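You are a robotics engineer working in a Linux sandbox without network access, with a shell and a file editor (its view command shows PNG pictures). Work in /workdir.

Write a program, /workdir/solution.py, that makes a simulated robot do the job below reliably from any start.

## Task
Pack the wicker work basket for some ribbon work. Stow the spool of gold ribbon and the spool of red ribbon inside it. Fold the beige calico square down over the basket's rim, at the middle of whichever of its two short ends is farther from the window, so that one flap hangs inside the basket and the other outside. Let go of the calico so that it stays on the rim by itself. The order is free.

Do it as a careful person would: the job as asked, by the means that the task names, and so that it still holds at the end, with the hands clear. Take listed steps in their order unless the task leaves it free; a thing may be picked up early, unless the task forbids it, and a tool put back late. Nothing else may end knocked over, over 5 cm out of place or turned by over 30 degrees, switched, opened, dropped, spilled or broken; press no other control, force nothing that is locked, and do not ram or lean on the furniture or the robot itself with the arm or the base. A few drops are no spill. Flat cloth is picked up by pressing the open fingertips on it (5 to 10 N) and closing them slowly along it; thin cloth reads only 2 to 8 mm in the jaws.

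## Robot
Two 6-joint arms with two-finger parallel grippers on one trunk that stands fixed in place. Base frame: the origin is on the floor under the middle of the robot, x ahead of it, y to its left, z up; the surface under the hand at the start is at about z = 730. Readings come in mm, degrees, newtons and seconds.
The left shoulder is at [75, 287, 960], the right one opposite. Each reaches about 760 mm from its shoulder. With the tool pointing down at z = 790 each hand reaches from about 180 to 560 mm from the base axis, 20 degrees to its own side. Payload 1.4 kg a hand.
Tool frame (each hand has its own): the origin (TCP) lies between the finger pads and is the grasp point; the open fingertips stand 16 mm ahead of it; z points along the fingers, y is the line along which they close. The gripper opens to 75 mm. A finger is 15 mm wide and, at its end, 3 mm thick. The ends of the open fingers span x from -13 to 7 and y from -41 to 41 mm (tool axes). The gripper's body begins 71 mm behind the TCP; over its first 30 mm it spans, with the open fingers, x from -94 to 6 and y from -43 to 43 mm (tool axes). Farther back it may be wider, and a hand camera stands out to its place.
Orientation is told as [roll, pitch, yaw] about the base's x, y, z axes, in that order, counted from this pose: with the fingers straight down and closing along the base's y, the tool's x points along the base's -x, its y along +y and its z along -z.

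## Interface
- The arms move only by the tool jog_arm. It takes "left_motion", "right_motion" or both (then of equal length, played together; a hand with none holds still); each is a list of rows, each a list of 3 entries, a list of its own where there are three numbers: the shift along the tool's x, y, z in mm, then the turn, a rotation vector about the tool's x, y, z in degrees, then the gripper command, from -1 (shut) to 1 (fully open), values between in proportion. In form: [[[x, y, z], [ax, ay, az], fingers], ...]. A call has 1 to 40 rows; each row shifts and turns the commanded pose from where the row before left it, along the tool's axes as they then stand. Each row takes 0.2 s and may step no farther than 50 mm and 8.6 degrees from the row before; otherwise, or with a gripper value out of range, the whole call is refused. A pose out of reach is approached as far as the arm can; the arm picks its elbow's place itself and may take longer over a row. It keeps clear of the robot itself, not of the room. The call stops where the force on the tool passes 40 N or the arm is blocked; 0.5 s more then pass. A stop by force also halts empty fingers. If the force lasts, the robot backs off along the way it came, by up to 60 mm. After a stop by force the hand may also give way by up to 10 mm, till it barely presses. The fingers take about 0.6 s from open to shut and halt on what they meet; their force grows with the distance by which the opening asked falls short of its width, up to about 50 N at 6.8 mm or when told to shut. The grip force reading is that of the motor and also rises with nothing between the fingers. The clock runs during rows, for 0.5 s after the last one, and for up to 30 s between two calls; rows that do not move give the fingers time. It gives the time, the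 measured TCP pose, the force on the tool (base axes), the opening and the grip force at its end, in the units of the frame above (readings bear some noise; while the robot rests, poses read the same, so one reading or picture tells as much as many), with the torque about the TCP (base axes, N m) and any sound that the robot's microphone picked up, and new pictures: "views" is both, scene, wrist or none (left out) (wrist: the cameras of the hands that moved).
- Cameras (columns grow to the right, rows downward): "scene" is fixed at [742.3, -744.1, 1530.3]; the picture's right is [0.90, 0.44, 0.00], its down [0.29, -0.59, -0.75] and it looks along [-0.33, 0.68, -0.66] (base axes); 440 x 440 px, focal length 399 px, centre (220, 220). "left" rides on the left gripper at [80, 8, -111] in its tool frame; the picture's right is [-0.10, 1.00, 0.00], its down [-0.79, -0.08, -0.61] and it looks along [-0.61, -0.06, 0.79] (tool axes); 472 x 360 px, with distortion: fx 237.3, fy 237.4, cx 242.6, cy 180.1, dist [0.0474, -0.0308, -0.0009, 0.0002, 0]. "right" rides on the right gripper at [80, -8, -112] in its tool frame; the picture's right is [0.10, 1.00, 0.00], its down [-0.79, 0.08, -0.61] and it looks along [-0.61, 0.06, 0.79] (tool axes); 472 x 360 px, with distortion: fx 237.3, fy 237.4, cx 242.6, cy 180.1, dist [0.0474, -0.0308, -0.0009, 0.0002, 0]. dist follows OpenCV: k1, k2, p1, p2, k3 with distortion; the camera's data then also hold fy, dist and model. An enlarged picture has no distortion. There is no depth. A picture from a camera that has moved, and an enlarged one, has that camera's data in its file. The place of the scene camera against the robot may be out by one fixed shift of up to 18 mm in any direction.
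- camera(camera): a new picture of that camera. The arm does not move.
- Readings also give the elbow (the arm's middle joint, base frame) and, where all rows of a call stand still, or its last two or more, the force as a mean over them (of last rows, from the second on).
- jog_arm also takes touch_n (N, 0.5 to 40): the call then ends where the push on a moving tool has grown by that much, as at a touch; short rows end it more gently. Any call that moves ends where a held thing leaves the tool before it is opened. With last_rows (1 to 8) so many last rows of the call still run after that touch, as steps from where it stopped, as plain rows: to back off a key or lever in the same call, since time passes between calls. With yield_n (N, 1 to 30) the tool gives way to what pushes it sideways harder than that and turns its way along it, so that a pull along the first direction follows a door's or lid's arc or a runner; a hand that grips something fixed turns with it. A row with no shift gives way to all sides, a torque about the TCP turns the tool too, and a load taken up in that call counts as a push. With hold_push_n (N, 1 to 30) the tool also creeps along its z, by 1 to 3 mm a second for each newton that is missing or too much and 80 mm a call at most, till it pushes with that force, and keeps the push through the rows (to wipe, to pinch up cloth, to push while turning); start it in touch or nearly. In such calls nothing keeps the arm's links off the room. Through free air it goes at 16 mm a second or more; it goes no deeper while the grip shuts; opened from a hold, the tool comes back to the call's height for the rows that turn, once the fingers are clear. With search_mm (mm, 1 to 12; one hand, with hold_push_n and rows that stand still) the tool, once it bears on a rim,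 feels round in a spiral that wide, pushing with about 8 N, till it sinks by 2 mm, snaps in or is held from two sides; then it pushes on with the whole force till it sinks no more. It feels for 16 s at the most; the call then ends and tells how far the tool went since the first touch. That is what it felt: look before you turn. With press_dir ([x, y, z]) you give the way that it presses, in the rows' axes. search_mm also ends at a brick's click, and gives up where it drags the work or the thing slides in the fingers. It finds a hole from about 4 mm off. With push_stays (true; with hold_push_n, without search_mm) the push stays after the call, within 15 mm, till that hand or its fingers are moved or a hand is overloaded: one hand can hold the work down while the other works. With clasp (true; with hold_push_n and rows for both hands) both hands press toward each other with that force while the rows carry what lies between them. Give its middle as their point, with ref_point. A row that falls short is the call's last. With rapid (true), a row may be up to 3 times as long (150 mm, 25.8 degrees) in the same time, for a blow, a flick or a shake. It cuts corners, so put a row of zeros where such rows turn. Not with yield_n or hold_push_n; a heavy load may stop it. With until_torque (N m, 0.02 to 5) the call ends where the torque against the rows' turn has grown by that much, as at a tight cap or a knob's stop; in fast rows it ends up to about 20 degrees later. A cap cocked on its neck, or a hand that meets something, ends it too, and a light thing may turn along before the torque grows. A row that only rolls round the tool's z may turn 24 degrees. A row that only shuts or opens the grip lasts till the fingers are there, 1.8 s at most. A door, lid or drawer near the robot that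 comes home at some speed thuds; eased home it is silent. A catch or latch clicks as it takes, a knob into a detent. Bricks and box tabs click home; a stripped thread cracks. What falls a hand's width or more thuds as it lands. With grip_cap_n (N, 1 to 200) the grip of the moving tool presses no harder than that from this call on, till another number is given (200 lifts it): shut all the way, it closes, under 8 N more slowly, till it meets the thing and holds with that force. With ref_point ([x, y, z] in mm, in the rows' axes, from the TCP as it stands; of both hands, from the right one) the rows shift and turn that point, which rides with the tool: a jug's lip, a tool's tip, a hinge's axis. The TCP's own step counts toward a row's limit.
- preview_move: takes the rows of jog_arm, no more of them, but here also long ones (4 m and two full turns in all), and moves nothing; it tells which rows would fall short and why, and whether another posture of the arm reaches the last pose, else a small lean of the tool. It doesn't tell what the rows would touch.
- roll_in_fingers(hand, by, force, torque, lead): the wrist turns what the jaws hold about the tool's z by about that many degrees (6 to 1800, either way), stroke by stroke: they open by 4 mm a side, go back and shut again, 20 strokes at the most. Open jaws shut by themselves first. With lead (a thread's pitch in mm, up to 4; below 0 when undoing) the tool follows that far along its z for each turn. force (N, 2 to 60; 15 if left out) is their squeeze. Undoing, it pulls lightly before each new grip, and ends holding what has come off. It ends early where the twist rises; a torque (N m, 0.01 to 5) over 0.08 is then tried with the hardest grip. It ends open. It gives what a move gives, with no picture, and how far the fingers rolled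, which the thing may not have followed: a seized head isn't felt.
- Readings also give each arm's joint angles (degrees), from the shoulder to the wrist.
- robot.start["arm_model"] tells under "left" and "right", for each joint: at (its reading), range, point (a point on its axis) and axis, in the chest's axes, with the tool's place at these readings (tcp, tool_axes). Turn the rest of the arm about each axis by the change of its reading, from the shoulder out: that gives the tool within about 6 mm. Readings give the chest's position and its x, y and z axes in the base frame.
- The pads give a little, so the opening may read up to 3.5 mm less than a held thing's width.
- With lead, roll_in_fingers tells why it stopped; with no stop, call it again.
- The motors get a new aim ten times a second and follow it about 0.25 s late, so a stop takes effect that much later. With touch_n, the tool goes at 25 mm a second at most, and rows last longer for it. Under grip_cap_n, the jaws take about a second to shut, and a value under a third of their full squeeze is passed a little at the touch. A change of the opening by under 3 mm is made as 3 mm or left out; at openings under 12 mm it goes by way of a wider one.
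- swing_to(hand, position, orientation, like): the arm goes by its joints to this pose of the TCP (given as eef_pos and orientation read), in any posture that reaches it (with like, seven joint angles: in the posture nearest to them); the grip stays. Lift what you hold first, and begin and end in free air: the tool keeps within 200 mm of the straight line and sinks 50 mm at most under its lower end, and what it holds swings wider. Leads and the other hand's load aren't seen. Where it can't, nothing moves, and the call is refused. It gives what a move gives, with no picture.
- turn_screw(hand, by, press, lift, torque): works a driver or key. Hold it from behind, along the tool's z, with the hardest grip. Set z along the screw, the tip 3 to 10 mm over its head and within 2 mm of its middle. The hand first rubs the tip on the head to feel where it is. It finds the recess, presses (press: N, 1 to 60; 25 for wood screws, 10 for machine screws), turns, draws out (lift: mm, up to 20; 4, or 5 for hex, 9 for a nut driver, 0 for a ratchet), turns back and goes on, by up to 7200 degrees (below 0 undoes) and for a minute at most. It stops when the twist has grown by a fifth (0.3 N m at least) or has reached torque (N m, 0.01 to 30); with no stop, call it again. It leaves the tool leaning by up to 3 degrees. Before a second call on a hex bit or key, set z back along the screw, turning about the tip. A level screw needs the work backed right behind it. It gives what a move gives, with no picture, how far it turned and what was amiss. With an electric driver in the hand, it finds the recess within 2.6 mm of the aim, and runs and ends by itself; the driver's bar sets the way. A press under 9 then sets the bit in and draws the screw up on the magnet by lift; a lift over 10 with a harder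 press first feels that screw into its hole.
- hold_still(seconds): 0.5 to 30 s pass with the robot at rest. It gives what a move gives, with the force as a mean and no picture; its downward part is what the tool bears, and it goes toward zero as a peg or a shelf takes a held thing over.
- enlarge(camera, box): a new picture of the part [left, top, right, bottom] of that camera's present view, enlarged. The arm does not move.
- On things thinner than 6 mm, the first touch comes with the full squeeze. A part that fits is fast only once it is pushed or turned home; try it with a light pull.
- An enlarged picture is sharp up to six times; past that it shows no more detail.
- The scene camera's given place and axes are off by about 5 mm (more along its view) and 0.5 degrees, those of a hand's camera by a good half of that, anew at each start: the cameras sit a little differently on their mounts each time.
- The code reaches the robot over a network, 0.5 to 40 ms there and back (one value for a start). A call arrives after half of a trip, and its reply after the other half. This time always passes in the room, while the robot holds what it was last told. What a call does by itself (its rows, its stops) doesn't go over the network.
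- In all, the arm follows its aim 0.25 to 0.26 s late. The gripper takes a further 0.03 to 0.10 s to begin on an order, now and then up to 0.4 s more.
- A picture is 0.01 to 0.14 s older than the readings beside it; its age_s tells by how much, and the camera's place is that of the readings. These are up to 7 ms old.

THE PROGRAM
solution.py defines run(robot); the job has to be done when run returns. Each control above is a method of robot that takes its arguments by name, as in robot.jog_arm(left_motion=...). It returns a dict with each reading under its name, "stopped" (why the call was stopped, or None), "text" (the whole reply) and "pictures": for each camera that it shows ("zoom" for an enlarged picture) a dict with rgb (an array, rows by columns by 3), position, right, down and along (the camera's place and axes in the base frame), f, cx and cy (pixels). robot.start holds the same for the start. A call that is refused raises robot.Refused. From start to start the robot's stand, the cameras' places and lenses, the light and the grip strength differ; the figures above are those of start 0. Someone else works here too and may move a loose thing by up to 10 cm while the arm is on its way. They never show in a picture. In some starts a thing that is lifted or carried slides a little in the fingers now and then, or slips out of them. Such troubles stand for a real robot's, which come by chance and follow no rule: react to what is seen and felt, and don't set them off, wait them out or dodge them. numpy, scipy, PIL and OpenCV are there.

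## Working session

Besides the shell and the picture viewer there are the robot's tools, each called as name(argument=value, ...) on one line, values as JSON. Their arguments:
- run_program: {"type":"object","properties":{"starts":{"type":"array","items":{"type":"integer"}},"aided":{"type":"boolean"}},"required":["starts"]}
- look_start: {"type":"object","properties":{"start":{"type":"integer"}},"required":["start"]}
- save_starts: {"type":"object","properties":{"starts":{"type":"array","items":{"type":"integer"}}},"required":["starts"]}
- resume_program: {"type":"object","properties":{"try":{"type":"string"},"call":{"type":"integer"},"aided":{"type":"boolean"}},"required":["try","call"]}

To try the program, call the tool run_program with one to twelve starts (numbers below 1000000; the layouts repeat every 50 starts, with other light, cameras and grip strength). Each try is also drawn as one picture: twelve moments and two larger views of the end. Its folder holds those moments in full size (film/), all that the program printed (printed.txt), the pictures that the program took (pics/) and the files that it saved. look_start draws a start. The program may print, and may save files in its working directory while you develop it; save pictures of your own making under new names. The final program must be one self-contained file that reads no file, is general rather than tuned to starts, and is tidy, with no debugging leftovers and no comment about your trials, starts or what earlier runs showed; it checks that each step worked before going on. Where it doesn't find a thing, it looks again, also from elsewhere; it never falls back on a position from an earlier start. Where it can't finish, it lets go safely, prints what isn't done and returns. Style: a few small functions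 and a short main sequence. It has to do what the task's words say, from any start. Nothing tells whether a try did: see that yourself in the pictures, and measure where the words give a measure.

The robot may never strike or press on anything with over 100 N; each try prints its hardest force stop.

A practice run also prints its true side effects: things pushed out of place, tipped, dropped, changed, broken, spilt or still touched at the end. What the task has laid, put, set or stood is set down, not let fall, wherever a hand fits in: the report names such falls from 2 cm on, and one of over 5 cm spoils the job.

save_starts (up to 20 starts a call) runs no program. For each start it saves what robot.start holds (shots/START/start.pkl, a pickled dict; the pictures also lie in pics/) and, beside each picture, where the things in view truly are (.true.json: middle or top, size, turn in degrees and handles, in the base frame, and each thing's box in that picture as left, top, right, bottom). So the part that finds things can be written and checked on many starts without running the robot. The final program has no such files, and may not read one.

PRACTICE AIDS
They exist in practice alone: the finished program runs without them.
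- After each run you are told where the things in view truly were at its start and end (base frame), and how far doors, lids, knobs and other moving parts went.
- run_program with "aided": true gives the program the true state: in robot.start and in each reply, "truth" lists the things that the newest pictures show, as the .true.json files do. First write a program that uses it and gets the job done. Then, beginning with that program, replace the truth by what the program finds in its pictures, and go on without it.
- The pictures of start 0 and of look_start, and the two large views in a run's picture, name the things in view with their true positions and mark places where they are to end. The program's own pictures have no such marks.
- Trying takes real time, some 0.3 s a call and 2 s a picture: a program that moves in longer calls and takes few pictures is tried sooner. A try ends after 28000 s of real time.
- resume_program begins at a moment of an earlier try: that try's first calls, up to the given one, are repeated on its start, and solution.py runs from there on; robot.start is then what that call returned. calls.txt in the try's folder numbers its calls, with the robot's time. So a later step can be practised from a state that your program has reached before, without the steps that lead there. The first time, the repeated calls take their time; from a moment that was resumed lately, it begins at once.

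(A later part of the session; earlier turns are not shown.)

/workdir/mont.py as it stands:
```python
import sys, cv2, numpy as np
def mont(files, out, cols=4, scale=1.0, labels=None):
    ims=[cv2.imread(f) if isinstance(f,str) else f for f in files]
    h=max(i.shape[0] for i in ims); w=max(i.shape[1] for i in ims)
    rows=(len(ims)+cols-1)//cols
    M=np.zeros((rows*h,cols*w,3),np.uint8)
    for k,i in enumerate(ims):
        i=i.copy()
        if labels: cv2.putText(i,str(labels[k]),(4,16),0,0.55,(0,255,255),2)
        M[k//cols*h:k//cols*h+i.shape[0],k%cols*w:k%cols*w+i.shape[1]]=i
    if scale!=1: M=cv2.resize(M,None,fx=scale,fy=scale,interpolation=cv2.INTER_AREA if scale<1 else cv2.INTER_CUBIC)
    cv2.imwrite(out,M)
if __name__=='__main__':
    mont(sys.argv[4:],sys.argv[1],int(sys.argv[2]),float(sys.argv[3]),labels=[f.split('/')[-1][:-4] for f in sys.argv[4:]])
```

View /workdir/view/a.png

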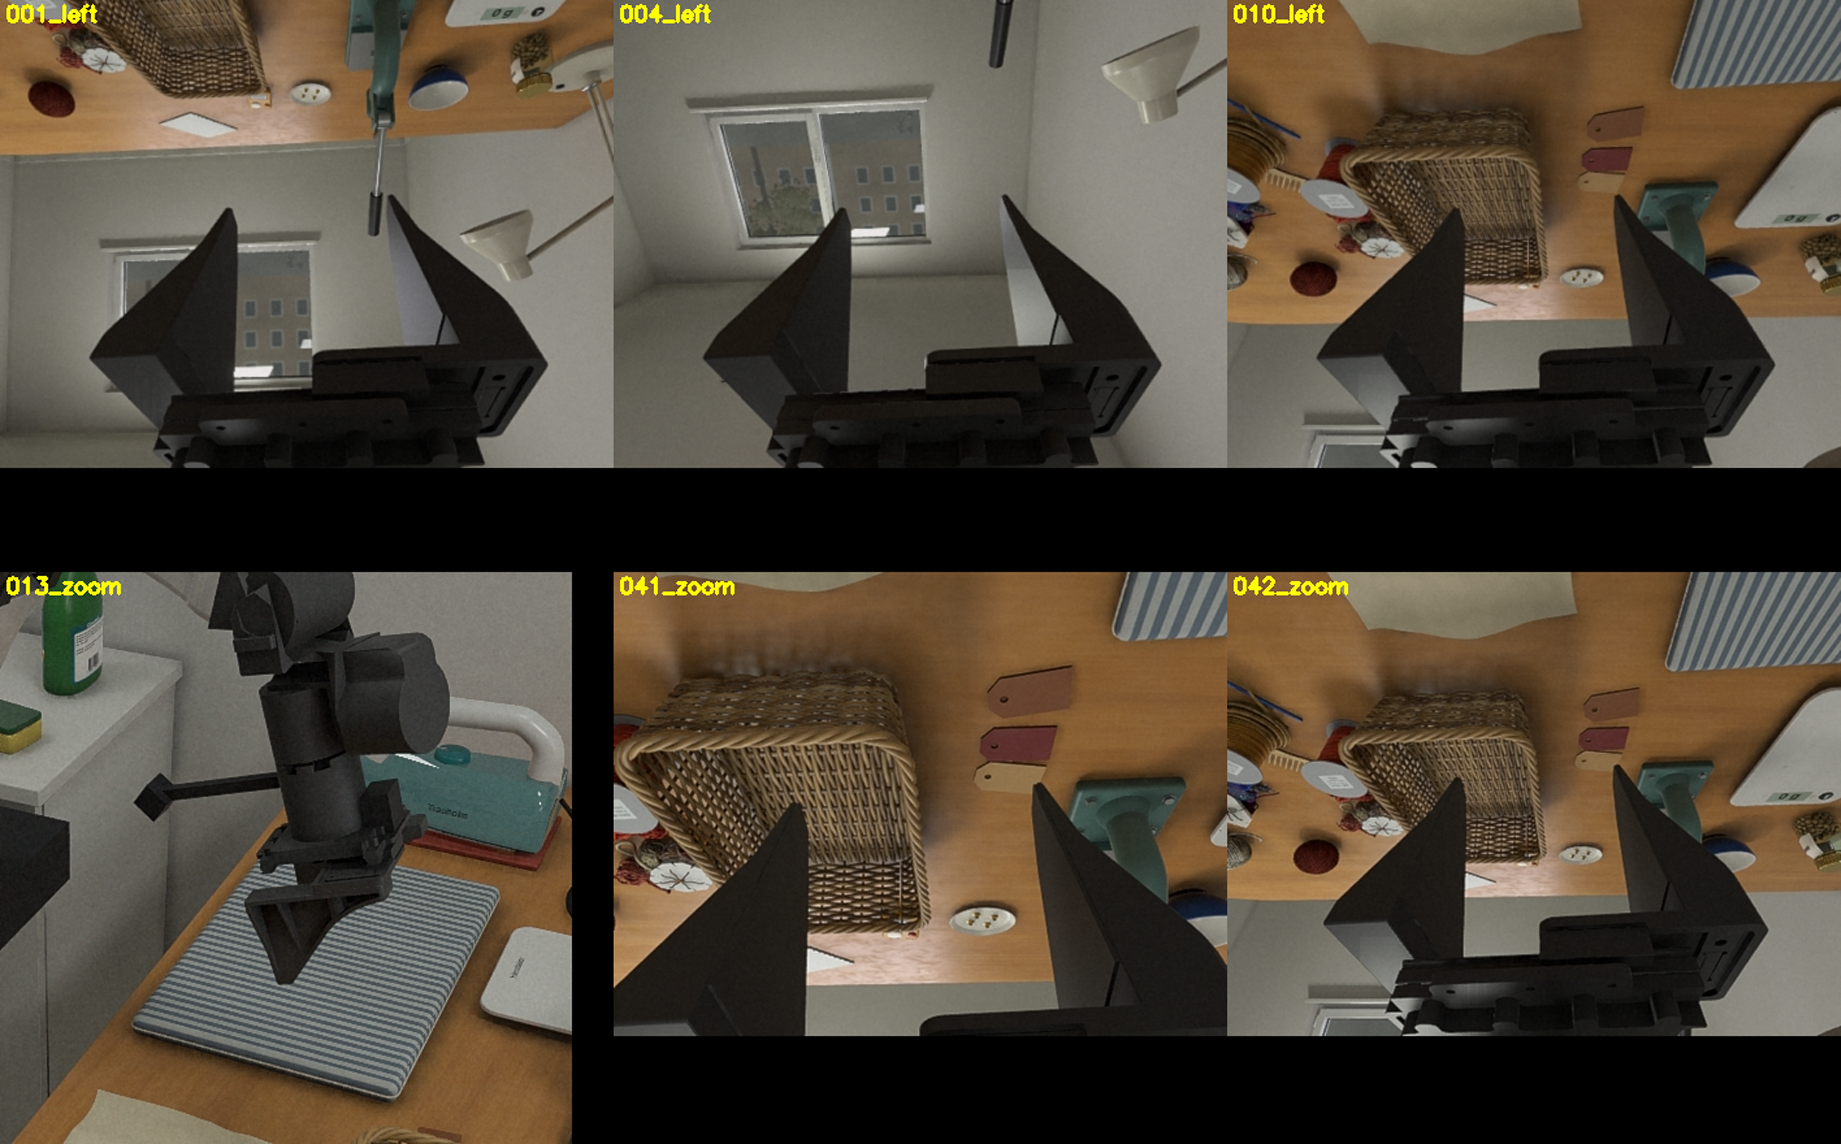

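```bash
cd /workdir; cat > lib0.py <<'E'
import numpy as np, cv2, pickle
from scipy.spatial.transform import Rotation as Rot
R0=np.diag([-1.,1,-1])
SH={'left':np.array([60,300.]),'right':np.array([60,-300.])}
def ori(r,p,y): return Rot.from_euler('xyz',[r,p,y],degrees=True).as_matrix()@R0
def rows(p0,Ra,p1,Rb,g,step=40,turn=7):
    w=Rot.from_matrix(Ra.T@Rb).as_rotvec(degrees=True)
    n=max(1,int(np.ceil(max(np.linalg.norm(p1-p0)/step,np.linalg.norm(w)/turn))))
    out=[];R=Ra
    for i in range(n):
        out.append([(R.T@(p1-p0)/n).tolist(),(w/n).tolist(),g]);R=R@Rot.from_rotvec(w/n,degrees=True).as_matrix()
    return out
class Arm:
    def __init__(s,robot,h):
        s.robot=robot;s.h=h;s.s=robot.start;s.g=1 if s.s[h+'_gripper_width']>70 else -1
    @property
    def p(s): return np.array(s.s[s.h+'_eef_pos'])
    @property
    def R(s): return ori(*s.s[s.h+'_orientation'])
    def radial(s,p):
        d=np.array(p[:2])-SH[s.h];return np.degrees(np.arctan2(d[1],d[0]))
    def jog(s,r,tag='',**k):
        s.s=s.robot.jog_arm(**{s.h+'_motion':r},**k);s.show(tag);return s.s
    def show(s,tag=''):
        h=s.h;r=s.s
        print(tag,h,r['time'],r[h+'_eef_pos'],r[h+'_orientation'],'F',r[h+'_wrist_force'],'w',r[h+'_gripper_width'],r[h+'_gripper_force'],'q',r[h+'_joint angles'],r['stopped'])
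    def go(s,p,R=None,g=None,step=40,**k):
        if g is not None: s.g=g
        p=np.array(p,float)
        return s.jog(rows(s.p,s.R,p,s.R if R is None else R,s.g,step),tag=f'go{p.round()}',**k)
    def look(s):
        r=s.robot.camera(camera=s.h);return r['pictures'][s.h]
    def zoom(s,box=(0,0,472,360)):
        return s.robot.enlarge(camera=s.h,box=list(box))['pictures']['zoom']
def things(r,name): return [t for t in r['truth'] if t['name']==name]
def proj(pic,P):
    d=np.atleast_2d(P)-pic['position']
    return np.c_[pic['cx']+pic['f']*(d@pic['right'])/(d@pic['along']),pic['cy']+pic['f']*(d@pic['down'])/(d@pic['along'])]
def scene_zoom(robot,P,half=150):
    pic=robot.start['pictures'].get('scene') or robot.camera(camera='scene')['pictures']['scene']
    u,v=proj(pic,P)[0];r=half*pic['f']/((np.array(P)-pic['position'])@pic['along'])
    return robot.enlarge(camera='scene',box=[int(max(0,u-r)),int(max(0,v-r)),int(min(440,u+r)),int(min(440,v+r))])['pictures']['zoom']
E
cat > e1.py <<'E'
def run(robot):
    s=robot.start
    sp=sorted([np.array(t['centre']) for t in things(s,'ribbon spool')],key=lambda c:c[1])
    b=np.array(things(s,'work basket')[0]['centre'])
    L=Arm(robot,'left');R=Arm(robot,'right')
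    scene_zoom(robot,sp[0],70);scene_zoom(robot,sp[1],70);scene_zoom(robot,b,200)
    for c in sp:
      for tilt,back in((35,120),(35,60)):
        Q=ori(0,-tilt,R.radial(c))
        R.go(c+[0,0,35]-Q[:,2]*back,Q);R.go(c+[0,0,35]-Q[:,2]*back,Q)
        R.zoom()
      scene_zoom(robot,R.p+[-20,0,20],130)
      R.go(R.p+[-50,0,80])
    R.go([350,-400,950],ori(0,-20,0))
    for p,t in (([-230,0,200],10),([-180,0,150],20),([-330,0,200],0)):
        L.go(b+p,ori(0,-t,0));L.zoom()
    for yaw in (0,45,90):
        L.go([400,50,900],ori(0,0,yaw));scene_zoom(robot,L.p+[0,0,50],130)
    L.go([400,50,900],ori(0,0,0),g=-1);L.jog([[[0,0,0],[0,0,0],-1]]);L.zoom();scene_zoom(robot,L.p+[0,0,50],130)
E
cat lib0.py e1.py > solution.py
```

```text
(no output)
```

run_program(starts=[5], aided=true)

```text
start 5: the program ran to its end; ended at 27 s after 36 calls; force stops 0; side effects: none; picture: runs/006_start5/film.png
truly, at the start (base frame, mm): ribbon spool middle [556.0, -93.0, 765.0], turned 32.0 degrees; work basket middle [655.0, 160.0, 775.0], turned 0.0 degrees; ribbon spool middle [590.0, 15.0, 765.0], turned -90.0 degrees; calico square middle [360.0, 201.0, 731.0], its own corners [[254.0, 301.0, 731.0], [256.0, 107.0, 732.0], [453.0, 108.0, 733.0], [451.0, 301.0, 732.0]], 100% lying open; woven pouch middle [343.0, -347.0, 747.0]; dotted lining middle [315.0, -478.0, 733.0], its own corners [[217.0, -412.0, 733.0], [318.0, -590.0, 734.0], [403.0, -521.0, 736.0], [323.0, -389.0, 746.0]], 100% lying open; gold strap end middle [320.0, -238.0, 732.0]; gold strap middle [434.0, -252.0, 760.0]; flowered ribbon end middle [501.0, -418.0, 734.0]; woven pouch middle [415.0, -226.0, 748.0]; leather tag middle [555.0, 344.0, 731.0], turned -82.0 degrees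; flowered ribbon middle [564.0, -433.0, 734.0]; leather tag middle [607.0, 340.0, 731.0], turned -91.0 degrees; leather tag middle [649.0, 336.0, 731.0], turned -100.0 degrees; crochet hook middle [510.0, -66.0, 732.0], turned -90.0 degrees
truly, at the end (base frame, mm): ribbon spool middle [556.0, -93.0, 765.0], turned 32.0 degrees; work basket middle [655.0, 160.0, 775.0], turned 0.0 degrees; ribbon spool middle [590.0, 15.0, 765.0], turned -90.0 degrees; calico square middle [360.0, 201.0, 731.0], its own corners [[254.0, 301.0, 731.0], [256.0, 107.0, 732.0], [453.0, 108.0, 733.0], [451.0, 301.0, 732.0]], 100% lying open; woven pouch middle [343.0, -347.0, 747.0]; dotted lining middle [315.0, -478.0, 733.0], its own corners [[217.0, -412.0, 733.0], [318.0, -590.0, 734.0], [403.0, -521.0, 736.0], [323.0, -389.0, 746.0]], 100% lying open; crochet hook middle [510.0, -66.0, 732.0], turned -90.0 degrees; gold ribbon middle [477.0, -108.0, 731.0]; gold strap middle [434.0, -252.0, 760.0]; flowered ribbon end middle [501.0, -418.0, 734.0]; gold strap end middle [320.0, -238.0, 732.0]; woven pouch middle [415.0, -226.0, 748.0]; flowered ribbon middle [564.0, -433.0, 734.0]; weaving comb middle [626.0, -98.0, 732.0], turned -90.0 degrees; yarn strand middle [706.0, 10.0, 731.0]; rust-red yarn hank middle [695.0, -50.0, 739.0]
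4.3 [521.7, -105.5, 847.5] [-0.2, -34.6, 22.6] F [-6.6, -3.5, 0.3] w 75.0 0.0 q [22.9, 35.1, 0.0, 93.4, 16.9, 90.3, 0.2] None
go[ 524. -106.  849.] right 5.2 [523.7, -103.8, 848.7] [0.1, -34.9, 22.8] F [-7.6, -4.5, 1.3] w 75.0 0.0 q [22.9, 35.3, 0.0, 93.0, 16.8, 90.0, 0.1] None
go[ 474. -104.  929.] right 6.3 [479.7, -104.2, 927.0] [0.2, -35.6, 23.0] F [6.2, 1.5, -0.3] w 75.0 0.1 q [25.3, 20.8, 0.0, 96.5, 27.1, 91.1, 1.8] None
go[531. -20. 898.] right 7.6 [530.2, -22.3, 901.8] [-0.1, -35.2, 29.9] F [-8.8, -5.7, -2.1] w 75.0 0.1 q [30.7, 41.1, 0.0, 70.6, 33.0, 90.6, 0.7] None
go[531. -20. 898.] right 8.4 [530.0, -20.6, 899.0] [0.0, -34.9, 30.7] F [-9.0, -5.6, -2.3] w 75.0 0.0 q [30.7, 41.6, 0.0, 70.4, 33.0, 90.0, 0.0] None
go[560.  -3. 849.] right 9.3 [554.5, -3.6, 847.5] [0.0, -34.1, 30.8] F [-7.5, -6.4, 0.5] w 75.0 0.0 q [30.9, 52.9, 0.0, 61.8, 31.2, 90.0, 0.1] None
go[560.  -3. 849.] right 10.1 [563.1, -0.3, 850.9] [0.0, -35.5, 30.9] F [1.9, 1.0, -0.6] w 75.0 0.2 q [30.8, 53.9, 0.0, 59.8, 30.8, 89.9, -0.1] None
go[513.  -0. 931.] right 11.3 [515.6, 0.5, 923.1] [0.0, -35.6, 31.6] F [1.3, -0.6, -1.3] w 75.0 0.1 q [33.6, 40.1, 0.0, 67.6, 36.7, 91.2, 1.7] None
go[ 350. -400.  950.] right 14.0 [344.1, -399.1, 952.2] [0.0, -19.6, -0.6] F [-0.2, 0.6, -0.8] w 75.0 0.0 q [-20.1, -1.4, 0.0, 112.0, 50.9, 83.6, -18.5] None
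go[425. 160. 975.] left 15.4 [425.0, 161.5, 977.2] [-0.3, -10.1, 0.1] F [-10.1, 5.2, -4.8] w 75.0 0.1 q [19.9, 27.1, 0.0, 70.7, 72.7, 93.2, 19.8] None
go[475. 160. 925.] left 16.4 [476.1, 156.4, 929.1] [-0.2, -20.6, 0.1] F [1.9, -0.6, 1.8] w 75.0 0.0 q [19.7, 28.9, 0.0, 79.7, 51.9, 96.6, 18.7] None
go[325. 160. 975.] left 17.7 [328.0, 163.2, 968.8] [0.8, 0.7, -0.1] F [5.6, -1.1, 1.6] w 75.0 0.1 q [23.9, 15.9, 0.0, 89.0, 76.0, 90.4, 23.8] None
go[400.  50. 900.] left 19.1 [399.2, 50.2, 903.4] [-0.5, -0.7, 0.0] F [2.7, -0.7, 1.1] w 75.0 0.1 q [33.1, 43.6, 0.0, 61.8, 73.7, 89.9, 33.1] None
go[400.  50. 900.] left 21.0 [396.1, 48.1, 894.4] [1.4, 0.4, 44.6] F [5.2, -3.8, 0.9] w 75.0 0.0 q [31.0, 38.6, 0.0, 72.5, 70.4, 90.0, 75.6] None
go[400.  50. 900.] left 23.0 [401.3, 51.7, 899.4] [0.4, 0.1, 86.7] F [4.2, -2.4, 1.0] w 75.0 0.1 q [30.6, 30.4, 0.0, 84.3, 65.6, 89.7, 117.2] None
go[400.  50. 900.] left 26.1 [400.2, 51.5, 906.7] [-0.6, -1.0, 1.0] F [-5.7, 3.9, -1.6] w 0.0 36.0 q [32.8, 43.0, 0.0, 62.0, 73.8, 90.1, 33.9] None
 left 26.9 [400.6, 51.1, 906.5] [-0.6, -1.1, 1.0] F [-4.5, 3.2, -0.4] w 0.0 35.2 q [32.8, 43.1, 0.0, 61.9, 73.8, 90.1, 33.9] None
```

```bash
cd /workdir; R=runs/006_start5/pics; ls $R | tr '\n' ' '; python3 mont.py view/a.png 3 1.3 $(ls $R/*zoom.png | head -9);  python3 mont.py view/b.png 3 1.3 $(ls $R/*zoom.png | tail -n +10)
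```

```text
000_left.json 000_left.png 000_right.json 000_right.png 000_scene.json 000_scene.png 001_zoom.json 001_zoom.png 002_zoom.json 002_zoom.png 003_zoom.json 003_zoom.png 006_zoom.json 006_zoom.png 010_zoom.json 010_zoom.png 011_zoom.json 011_zoom.png 015_zoom.json 015_zoom.png 018_zoom.json 018_zoom.png 019_zoom.json 019_zoom.png 024_zoom.json 024_zoom.png 027_zoom.json 027_zoom.png 029_zoom.json 029_zoom.png 031_zoom.json 031_zoom.png 033_zoom.json 033_zoom.png 036_zoom.json 036_zoom.png 039_zoom.json 039_zoom.png 040_zoom.json 040_zoom.png 
```

View /workdir/view/a.png

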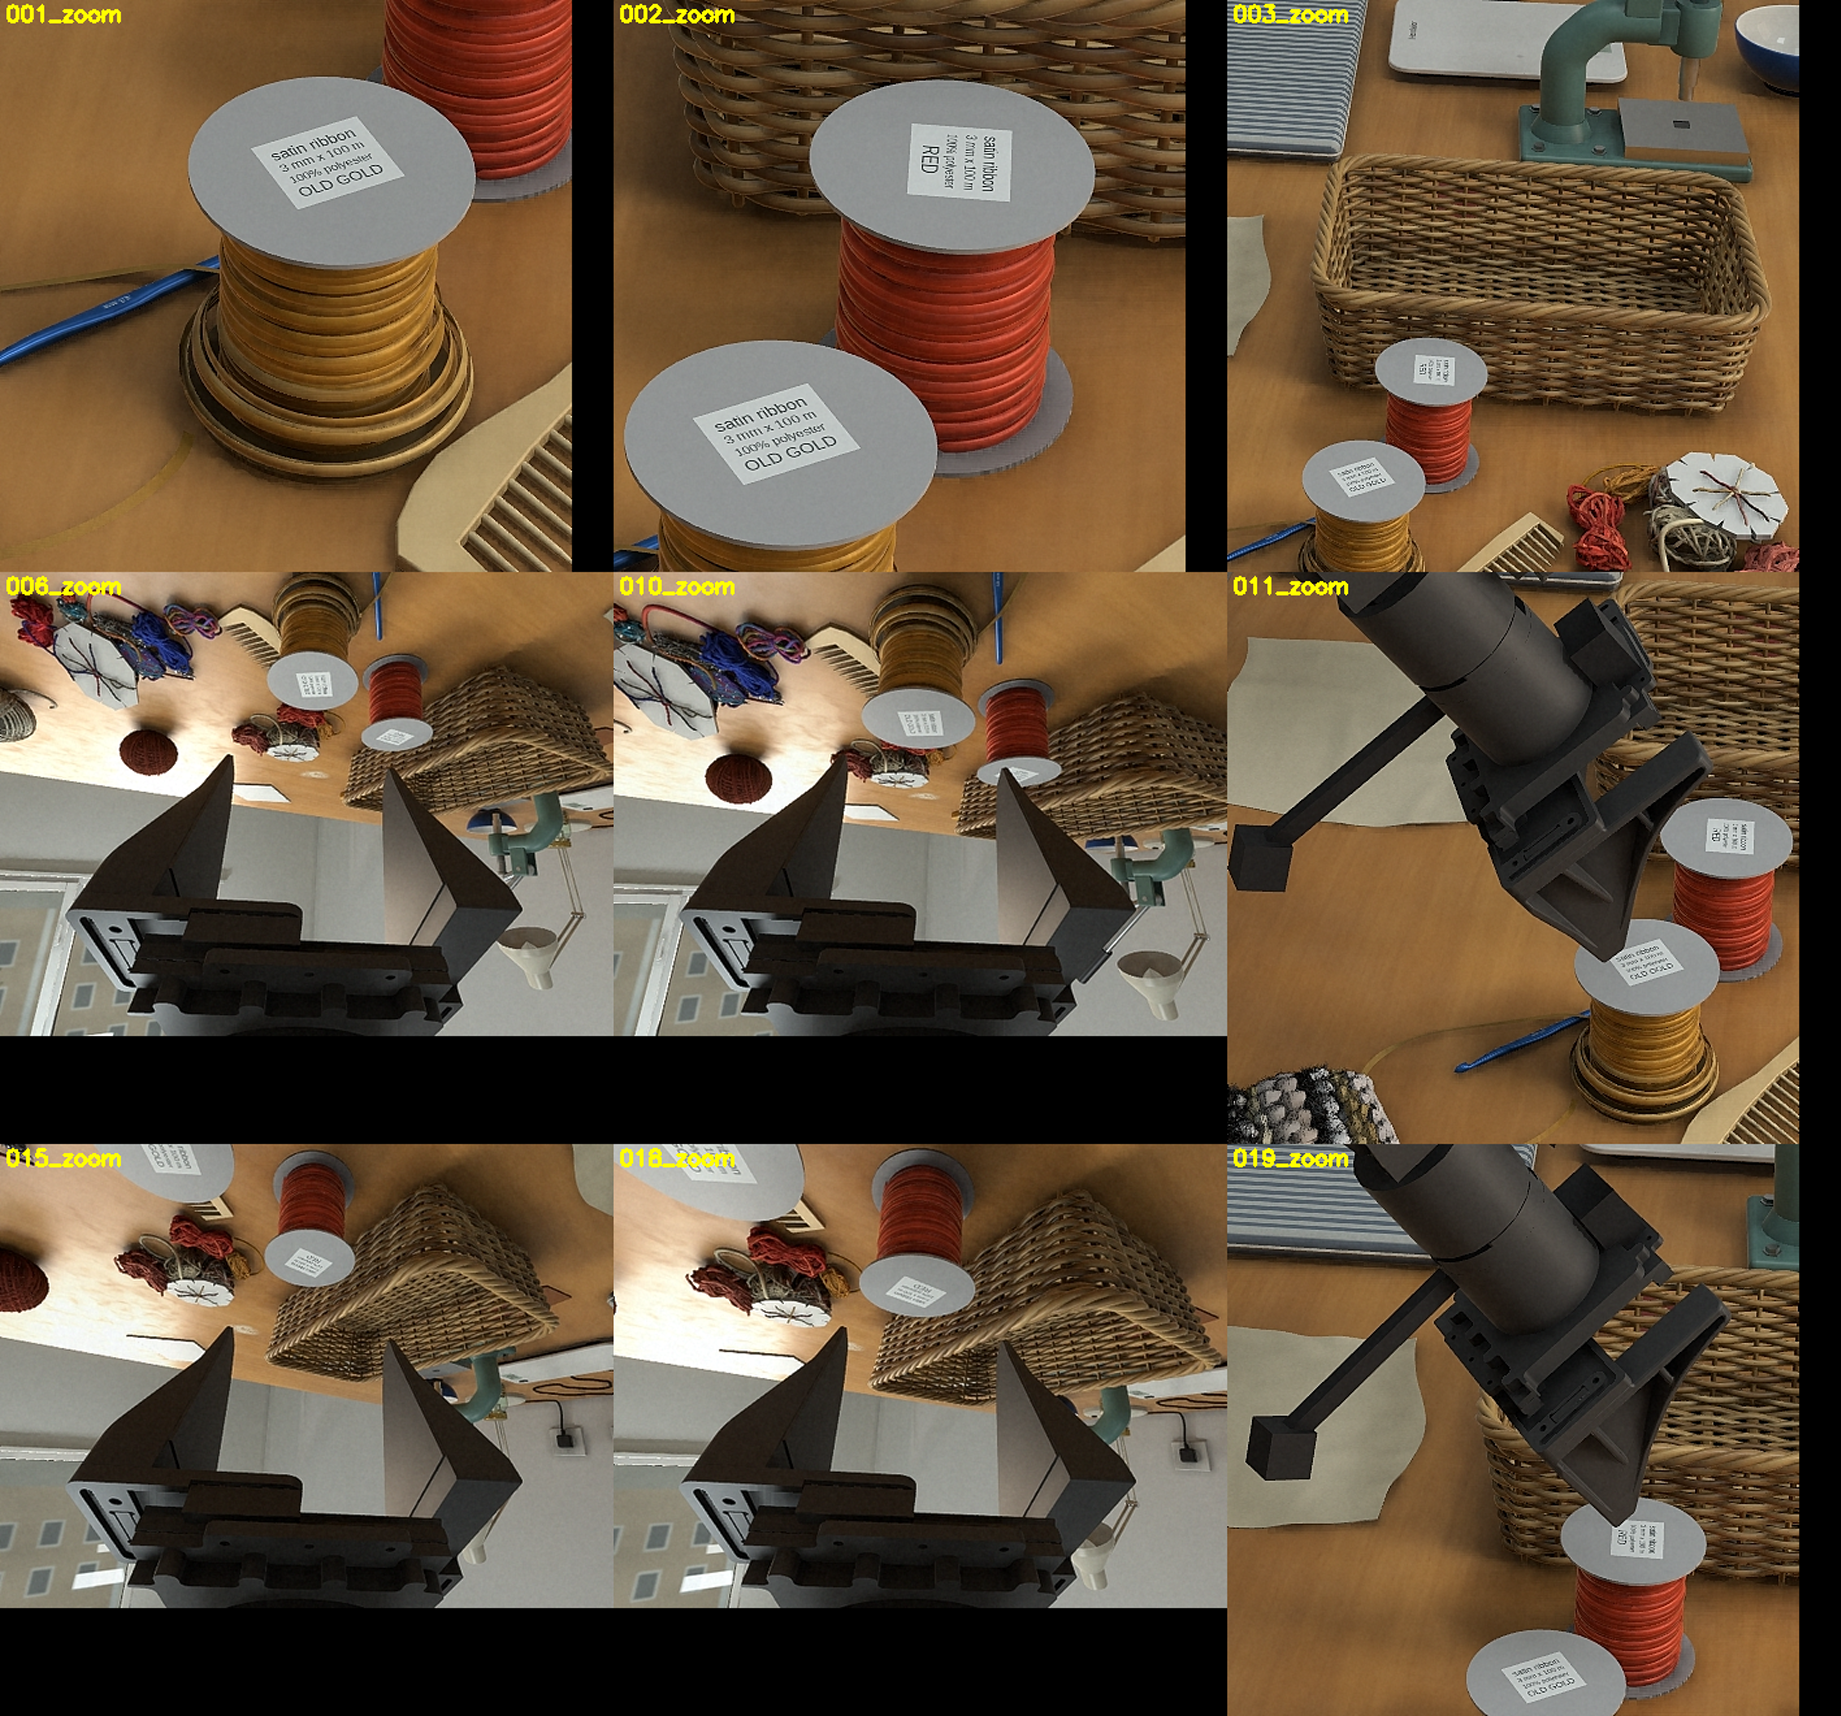

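View /workdir/view/b.png

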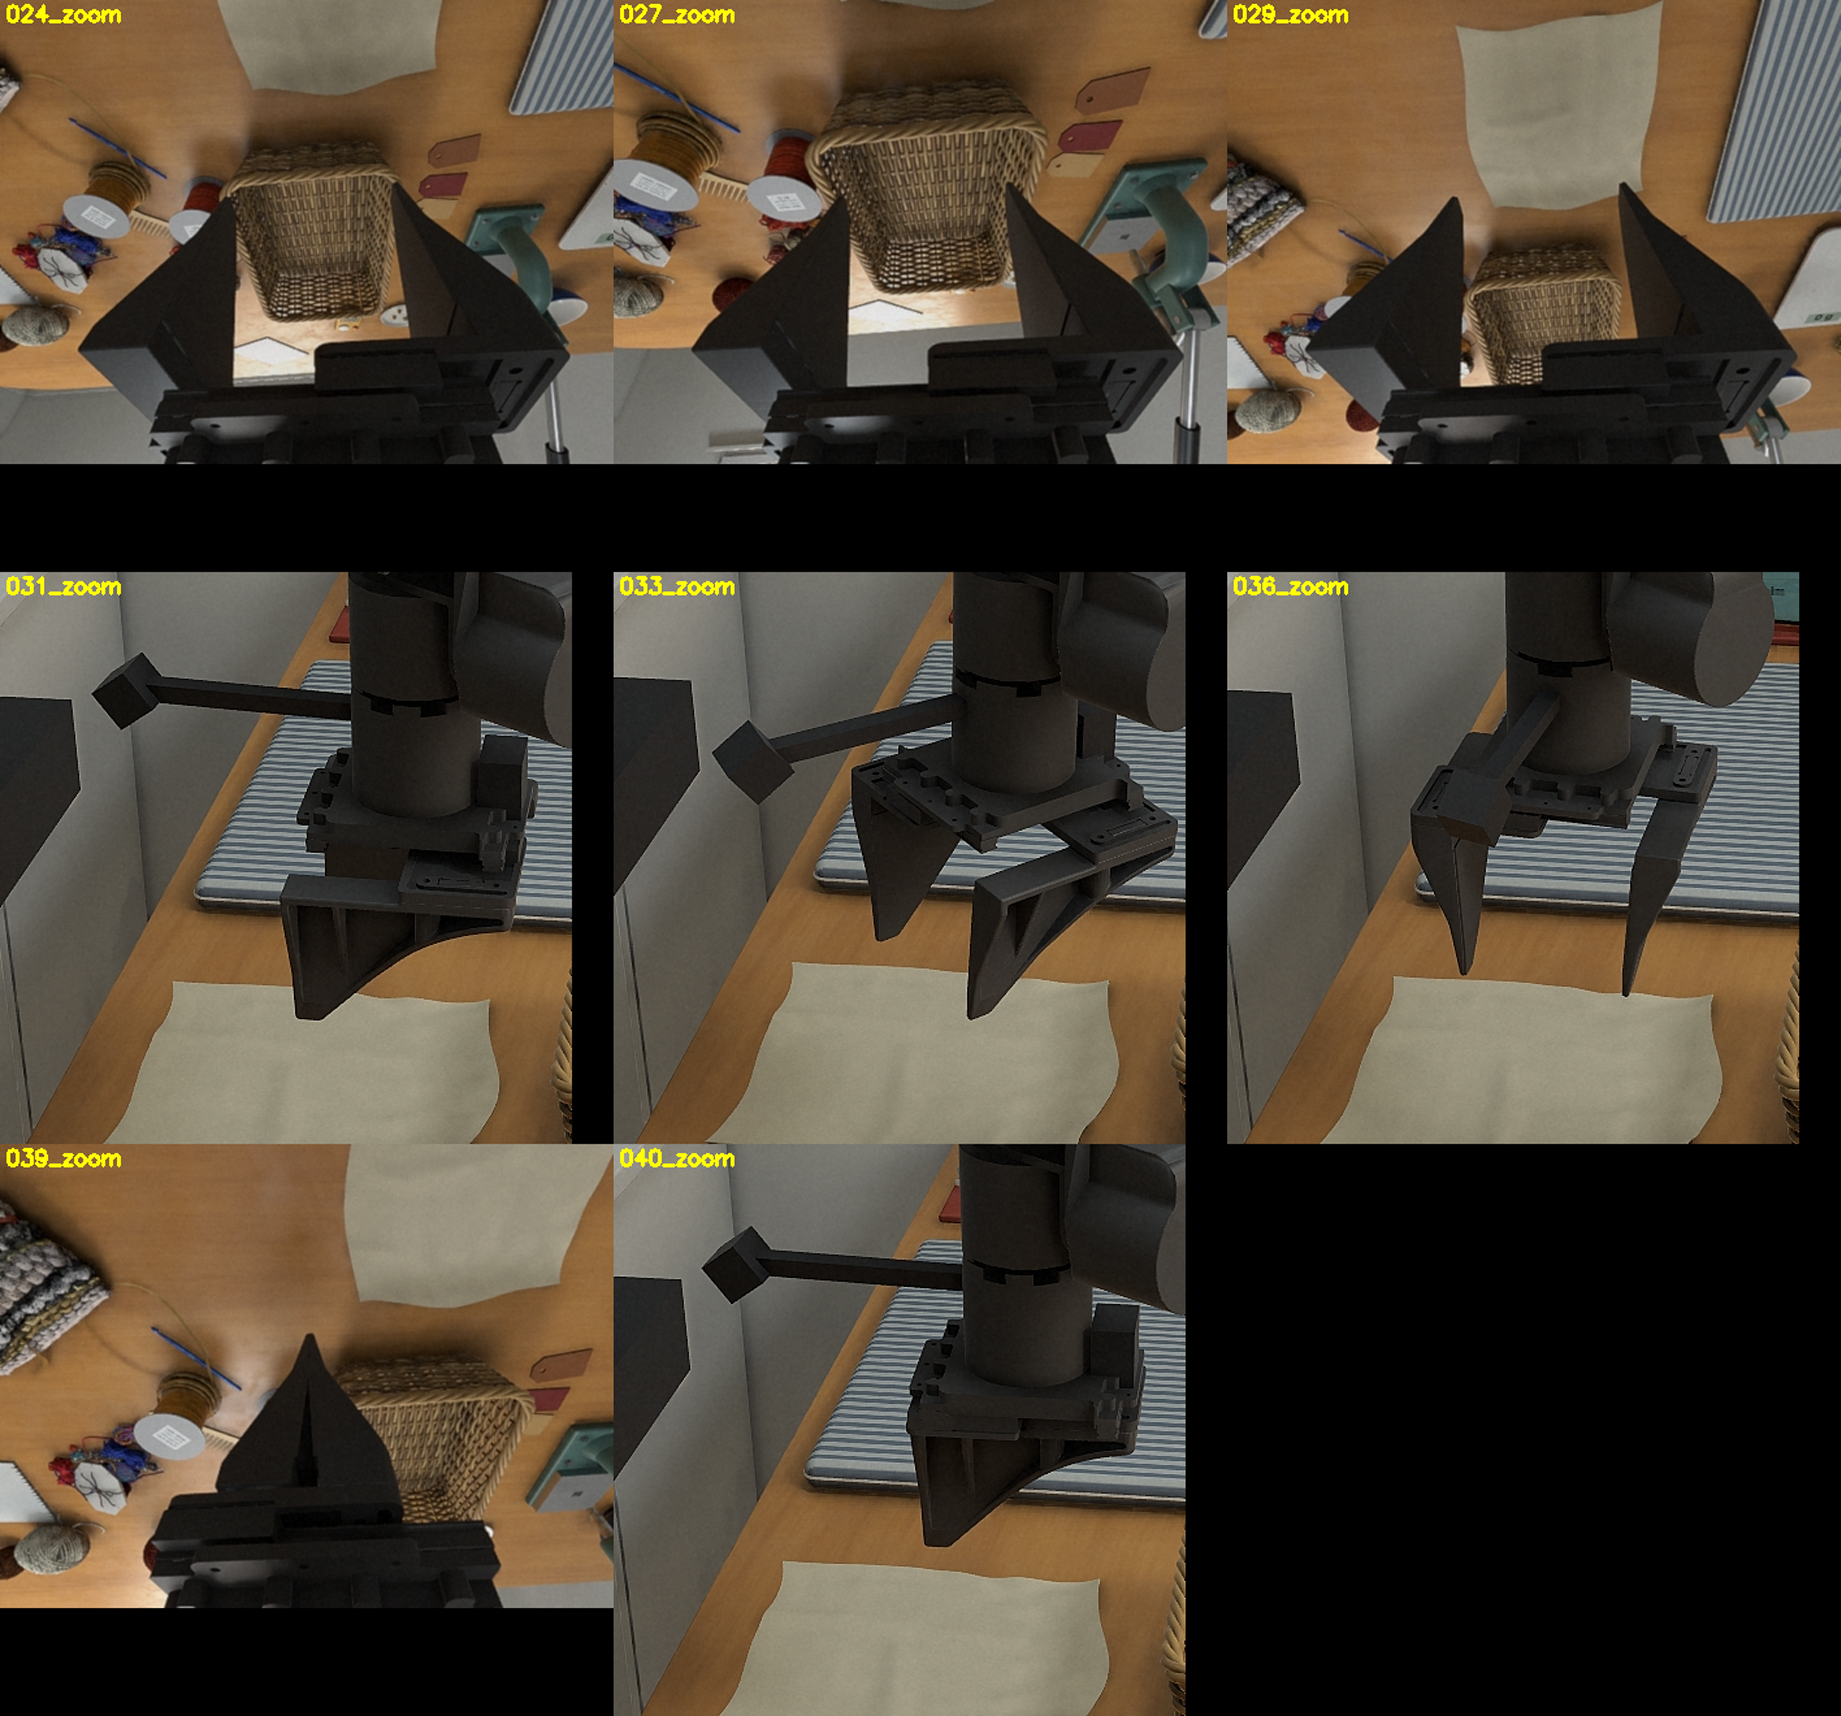

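```bash
cd /workdir; cat > ov.py <<'E'
import json,cv2,numpy as np,sys
from mont import mont
def load(f):
    p={k:(np.array(v) if isinstance(v,list) else v) for k,v in json.load(open(f[:-4]+'.json')).items()}
    p['rgb']=cv2.imread(f)[:,:,::-1].copy();return p
def proj(pic,P):
    d=np.atleast_2d(P)-pic['position']
    return np.c_[pic['cx']+pic['f']*(d@pic['right'])/(d@pic['along']),pic['cy']+pic['f']*(d@pic['down'])/(d@pic['along'])]
def draw(im,pic,P,col=(0,255,0),closed=True,k=1):
    P=np.array(P,float)
    if ((P-pic['position'])@pic['along']).min()<5: return
    cv2.polylines(im,[np.int32(proj(pic,P)*k*16)],closed,col,1,cv2.LINE_AA,4)
def circ(c,r):
    a=np.linspace(0,2*np.pi,40);return np.array(c)+np.c_[r*np.cos(a),r*np.sin(a),0*a]
if __name__=='__main__':
    out=[]
    for n in (1,2,3,6,10,15,18,24,27):
        p=load(f'runs/006_start5/pics/{n:03d}_zoom.png');im=p['rgb'][:,:,::-1].copy()
        for c in ([556,-93,800],[590,15,800],[556,-93,730],[590,15,730]): draw(im,p,circ(c,34.5))
        draw(im,p,np.array([655,160,820])+np.array([[-150,-100,0],[150,-100,0],[150,100,0],[-150,100,0]]))
        draw(im,p,[[254.0, 301.0, 731.0], [256.0, 107.0, 732.0], [453.0, 108.0, 733.0], [451.0, 301.0, 732.0]])
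        out.append(im)
    mont(out,'view/a.png',3,1.3)
E
python3 ov.py
```

```text
(no output)
```

View /workdir/view/a.png

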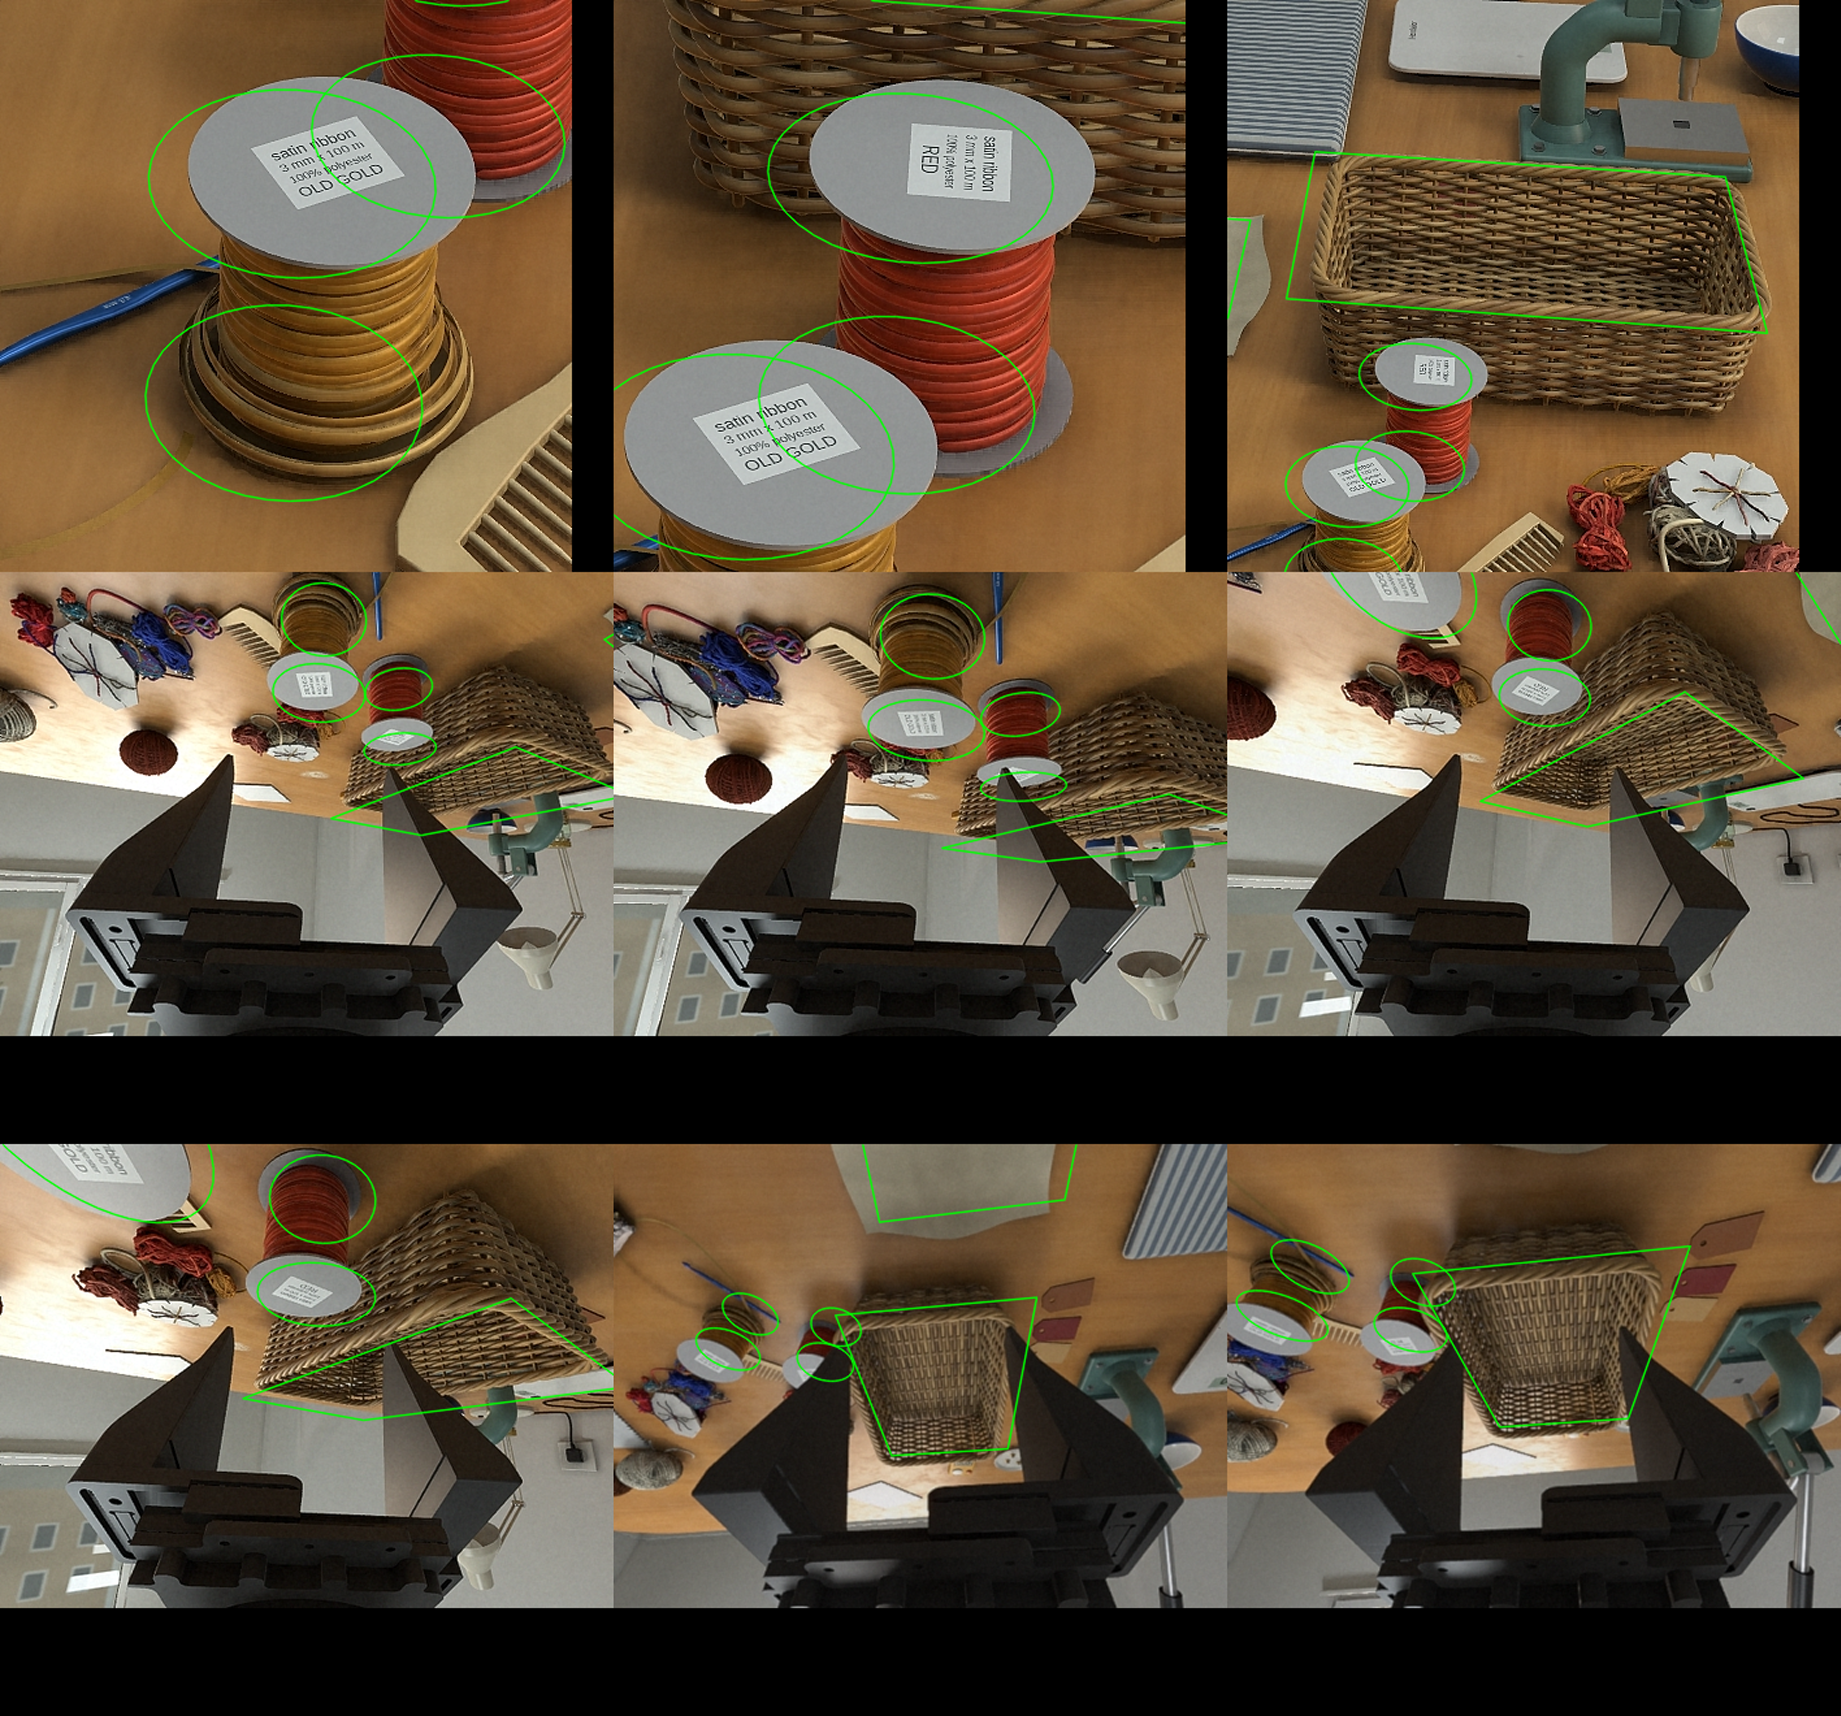

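```bash
cd /workdir; cat > mk.py <<'E'
import sys,pickle,os
ids={}
for d in os.listdir('shots'):
    s=pickle.load(open(f'shots/{d}/start.pkl','rb'));ids[tuple(float(v) for v in s['left_eef_pos'])]=int(d)
src=''.join(open(f).read() for f in sys.argv[1:])
src+=f"\nIDS={ids!r}\ndef start_id(robot): return IDS.get(tuple(robot.start['left_eef_pos']))\n"
open('solution.py','w').write(src)
E
cat > e2.py <<'E'
def run(robot):
    s=robot.start;sid=start_id(robot)
    b=np.array(things(s,'work basket')[0]['centre']);c=np.array(things(s,'calico square')[0]['centre'])
    L=Arm(robot,'left')
    yaw,dx={5:(0,80),1:(-90,58),2:(0,0)}[sid]
    def snap():
        scene_zoom(robot,(b+[-170,10,30]),190)
        print([t for t in things(L.s,'calico square')])
    p=c+[dx,0,0];p[2]=730+16+30
    Q=ori(0,0,yaw)
    L.go(p+[0,0,100],Q);L.go(p,Q);L.go(p,Q)
    L.jog([[[0,0,5],[0,0,0],1]]*10,touch_n=4,tag='touch')
    L.zoom();snap()
    L.jog([[[0,0,0],[0,0,0],1]]*3+[[[0,0,0],[0,0,0],g] for g in np.linspace(1,-1,14)]+[[[0,0,0],[0,0,0],-1]]*2,hold_push_n=7,tag='pinch');L.g=-1
    L.zoom();snap()
    L.go(L.p+[0,0,60],step=15);snap()
    Q=ori(0,-25,0) if yaw==0 else Rot.from_euler('y',-25,degrees=True).as_matrix()@Q
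    L.go([b[0]-200,b[1],950],Q,step=15);L.zoom();snap()
    L.go([b[0]-120,b[1],935],Q,step=15);snap()
    L.go([b[0]-80,b[1],880],Q,step=15);snap()
    L.go([b[0]-85,b[1],800],Q,step=15);L.zoom();snap()
    L.jog([[[0,0,0],[0,0,0],g] for g in (-.8,-.6,-.4,-.2,-.2)]);L.g=-.2;snap()
    L.go([b[0]-70,b[1],900],Q,step=15);L.go([b[0]-250,b[1],960],ori(0,-10,0),g=1);L.zoom();snap()
E
python3 mk.py lib0.py e2.py
```

```text
(no output)
```

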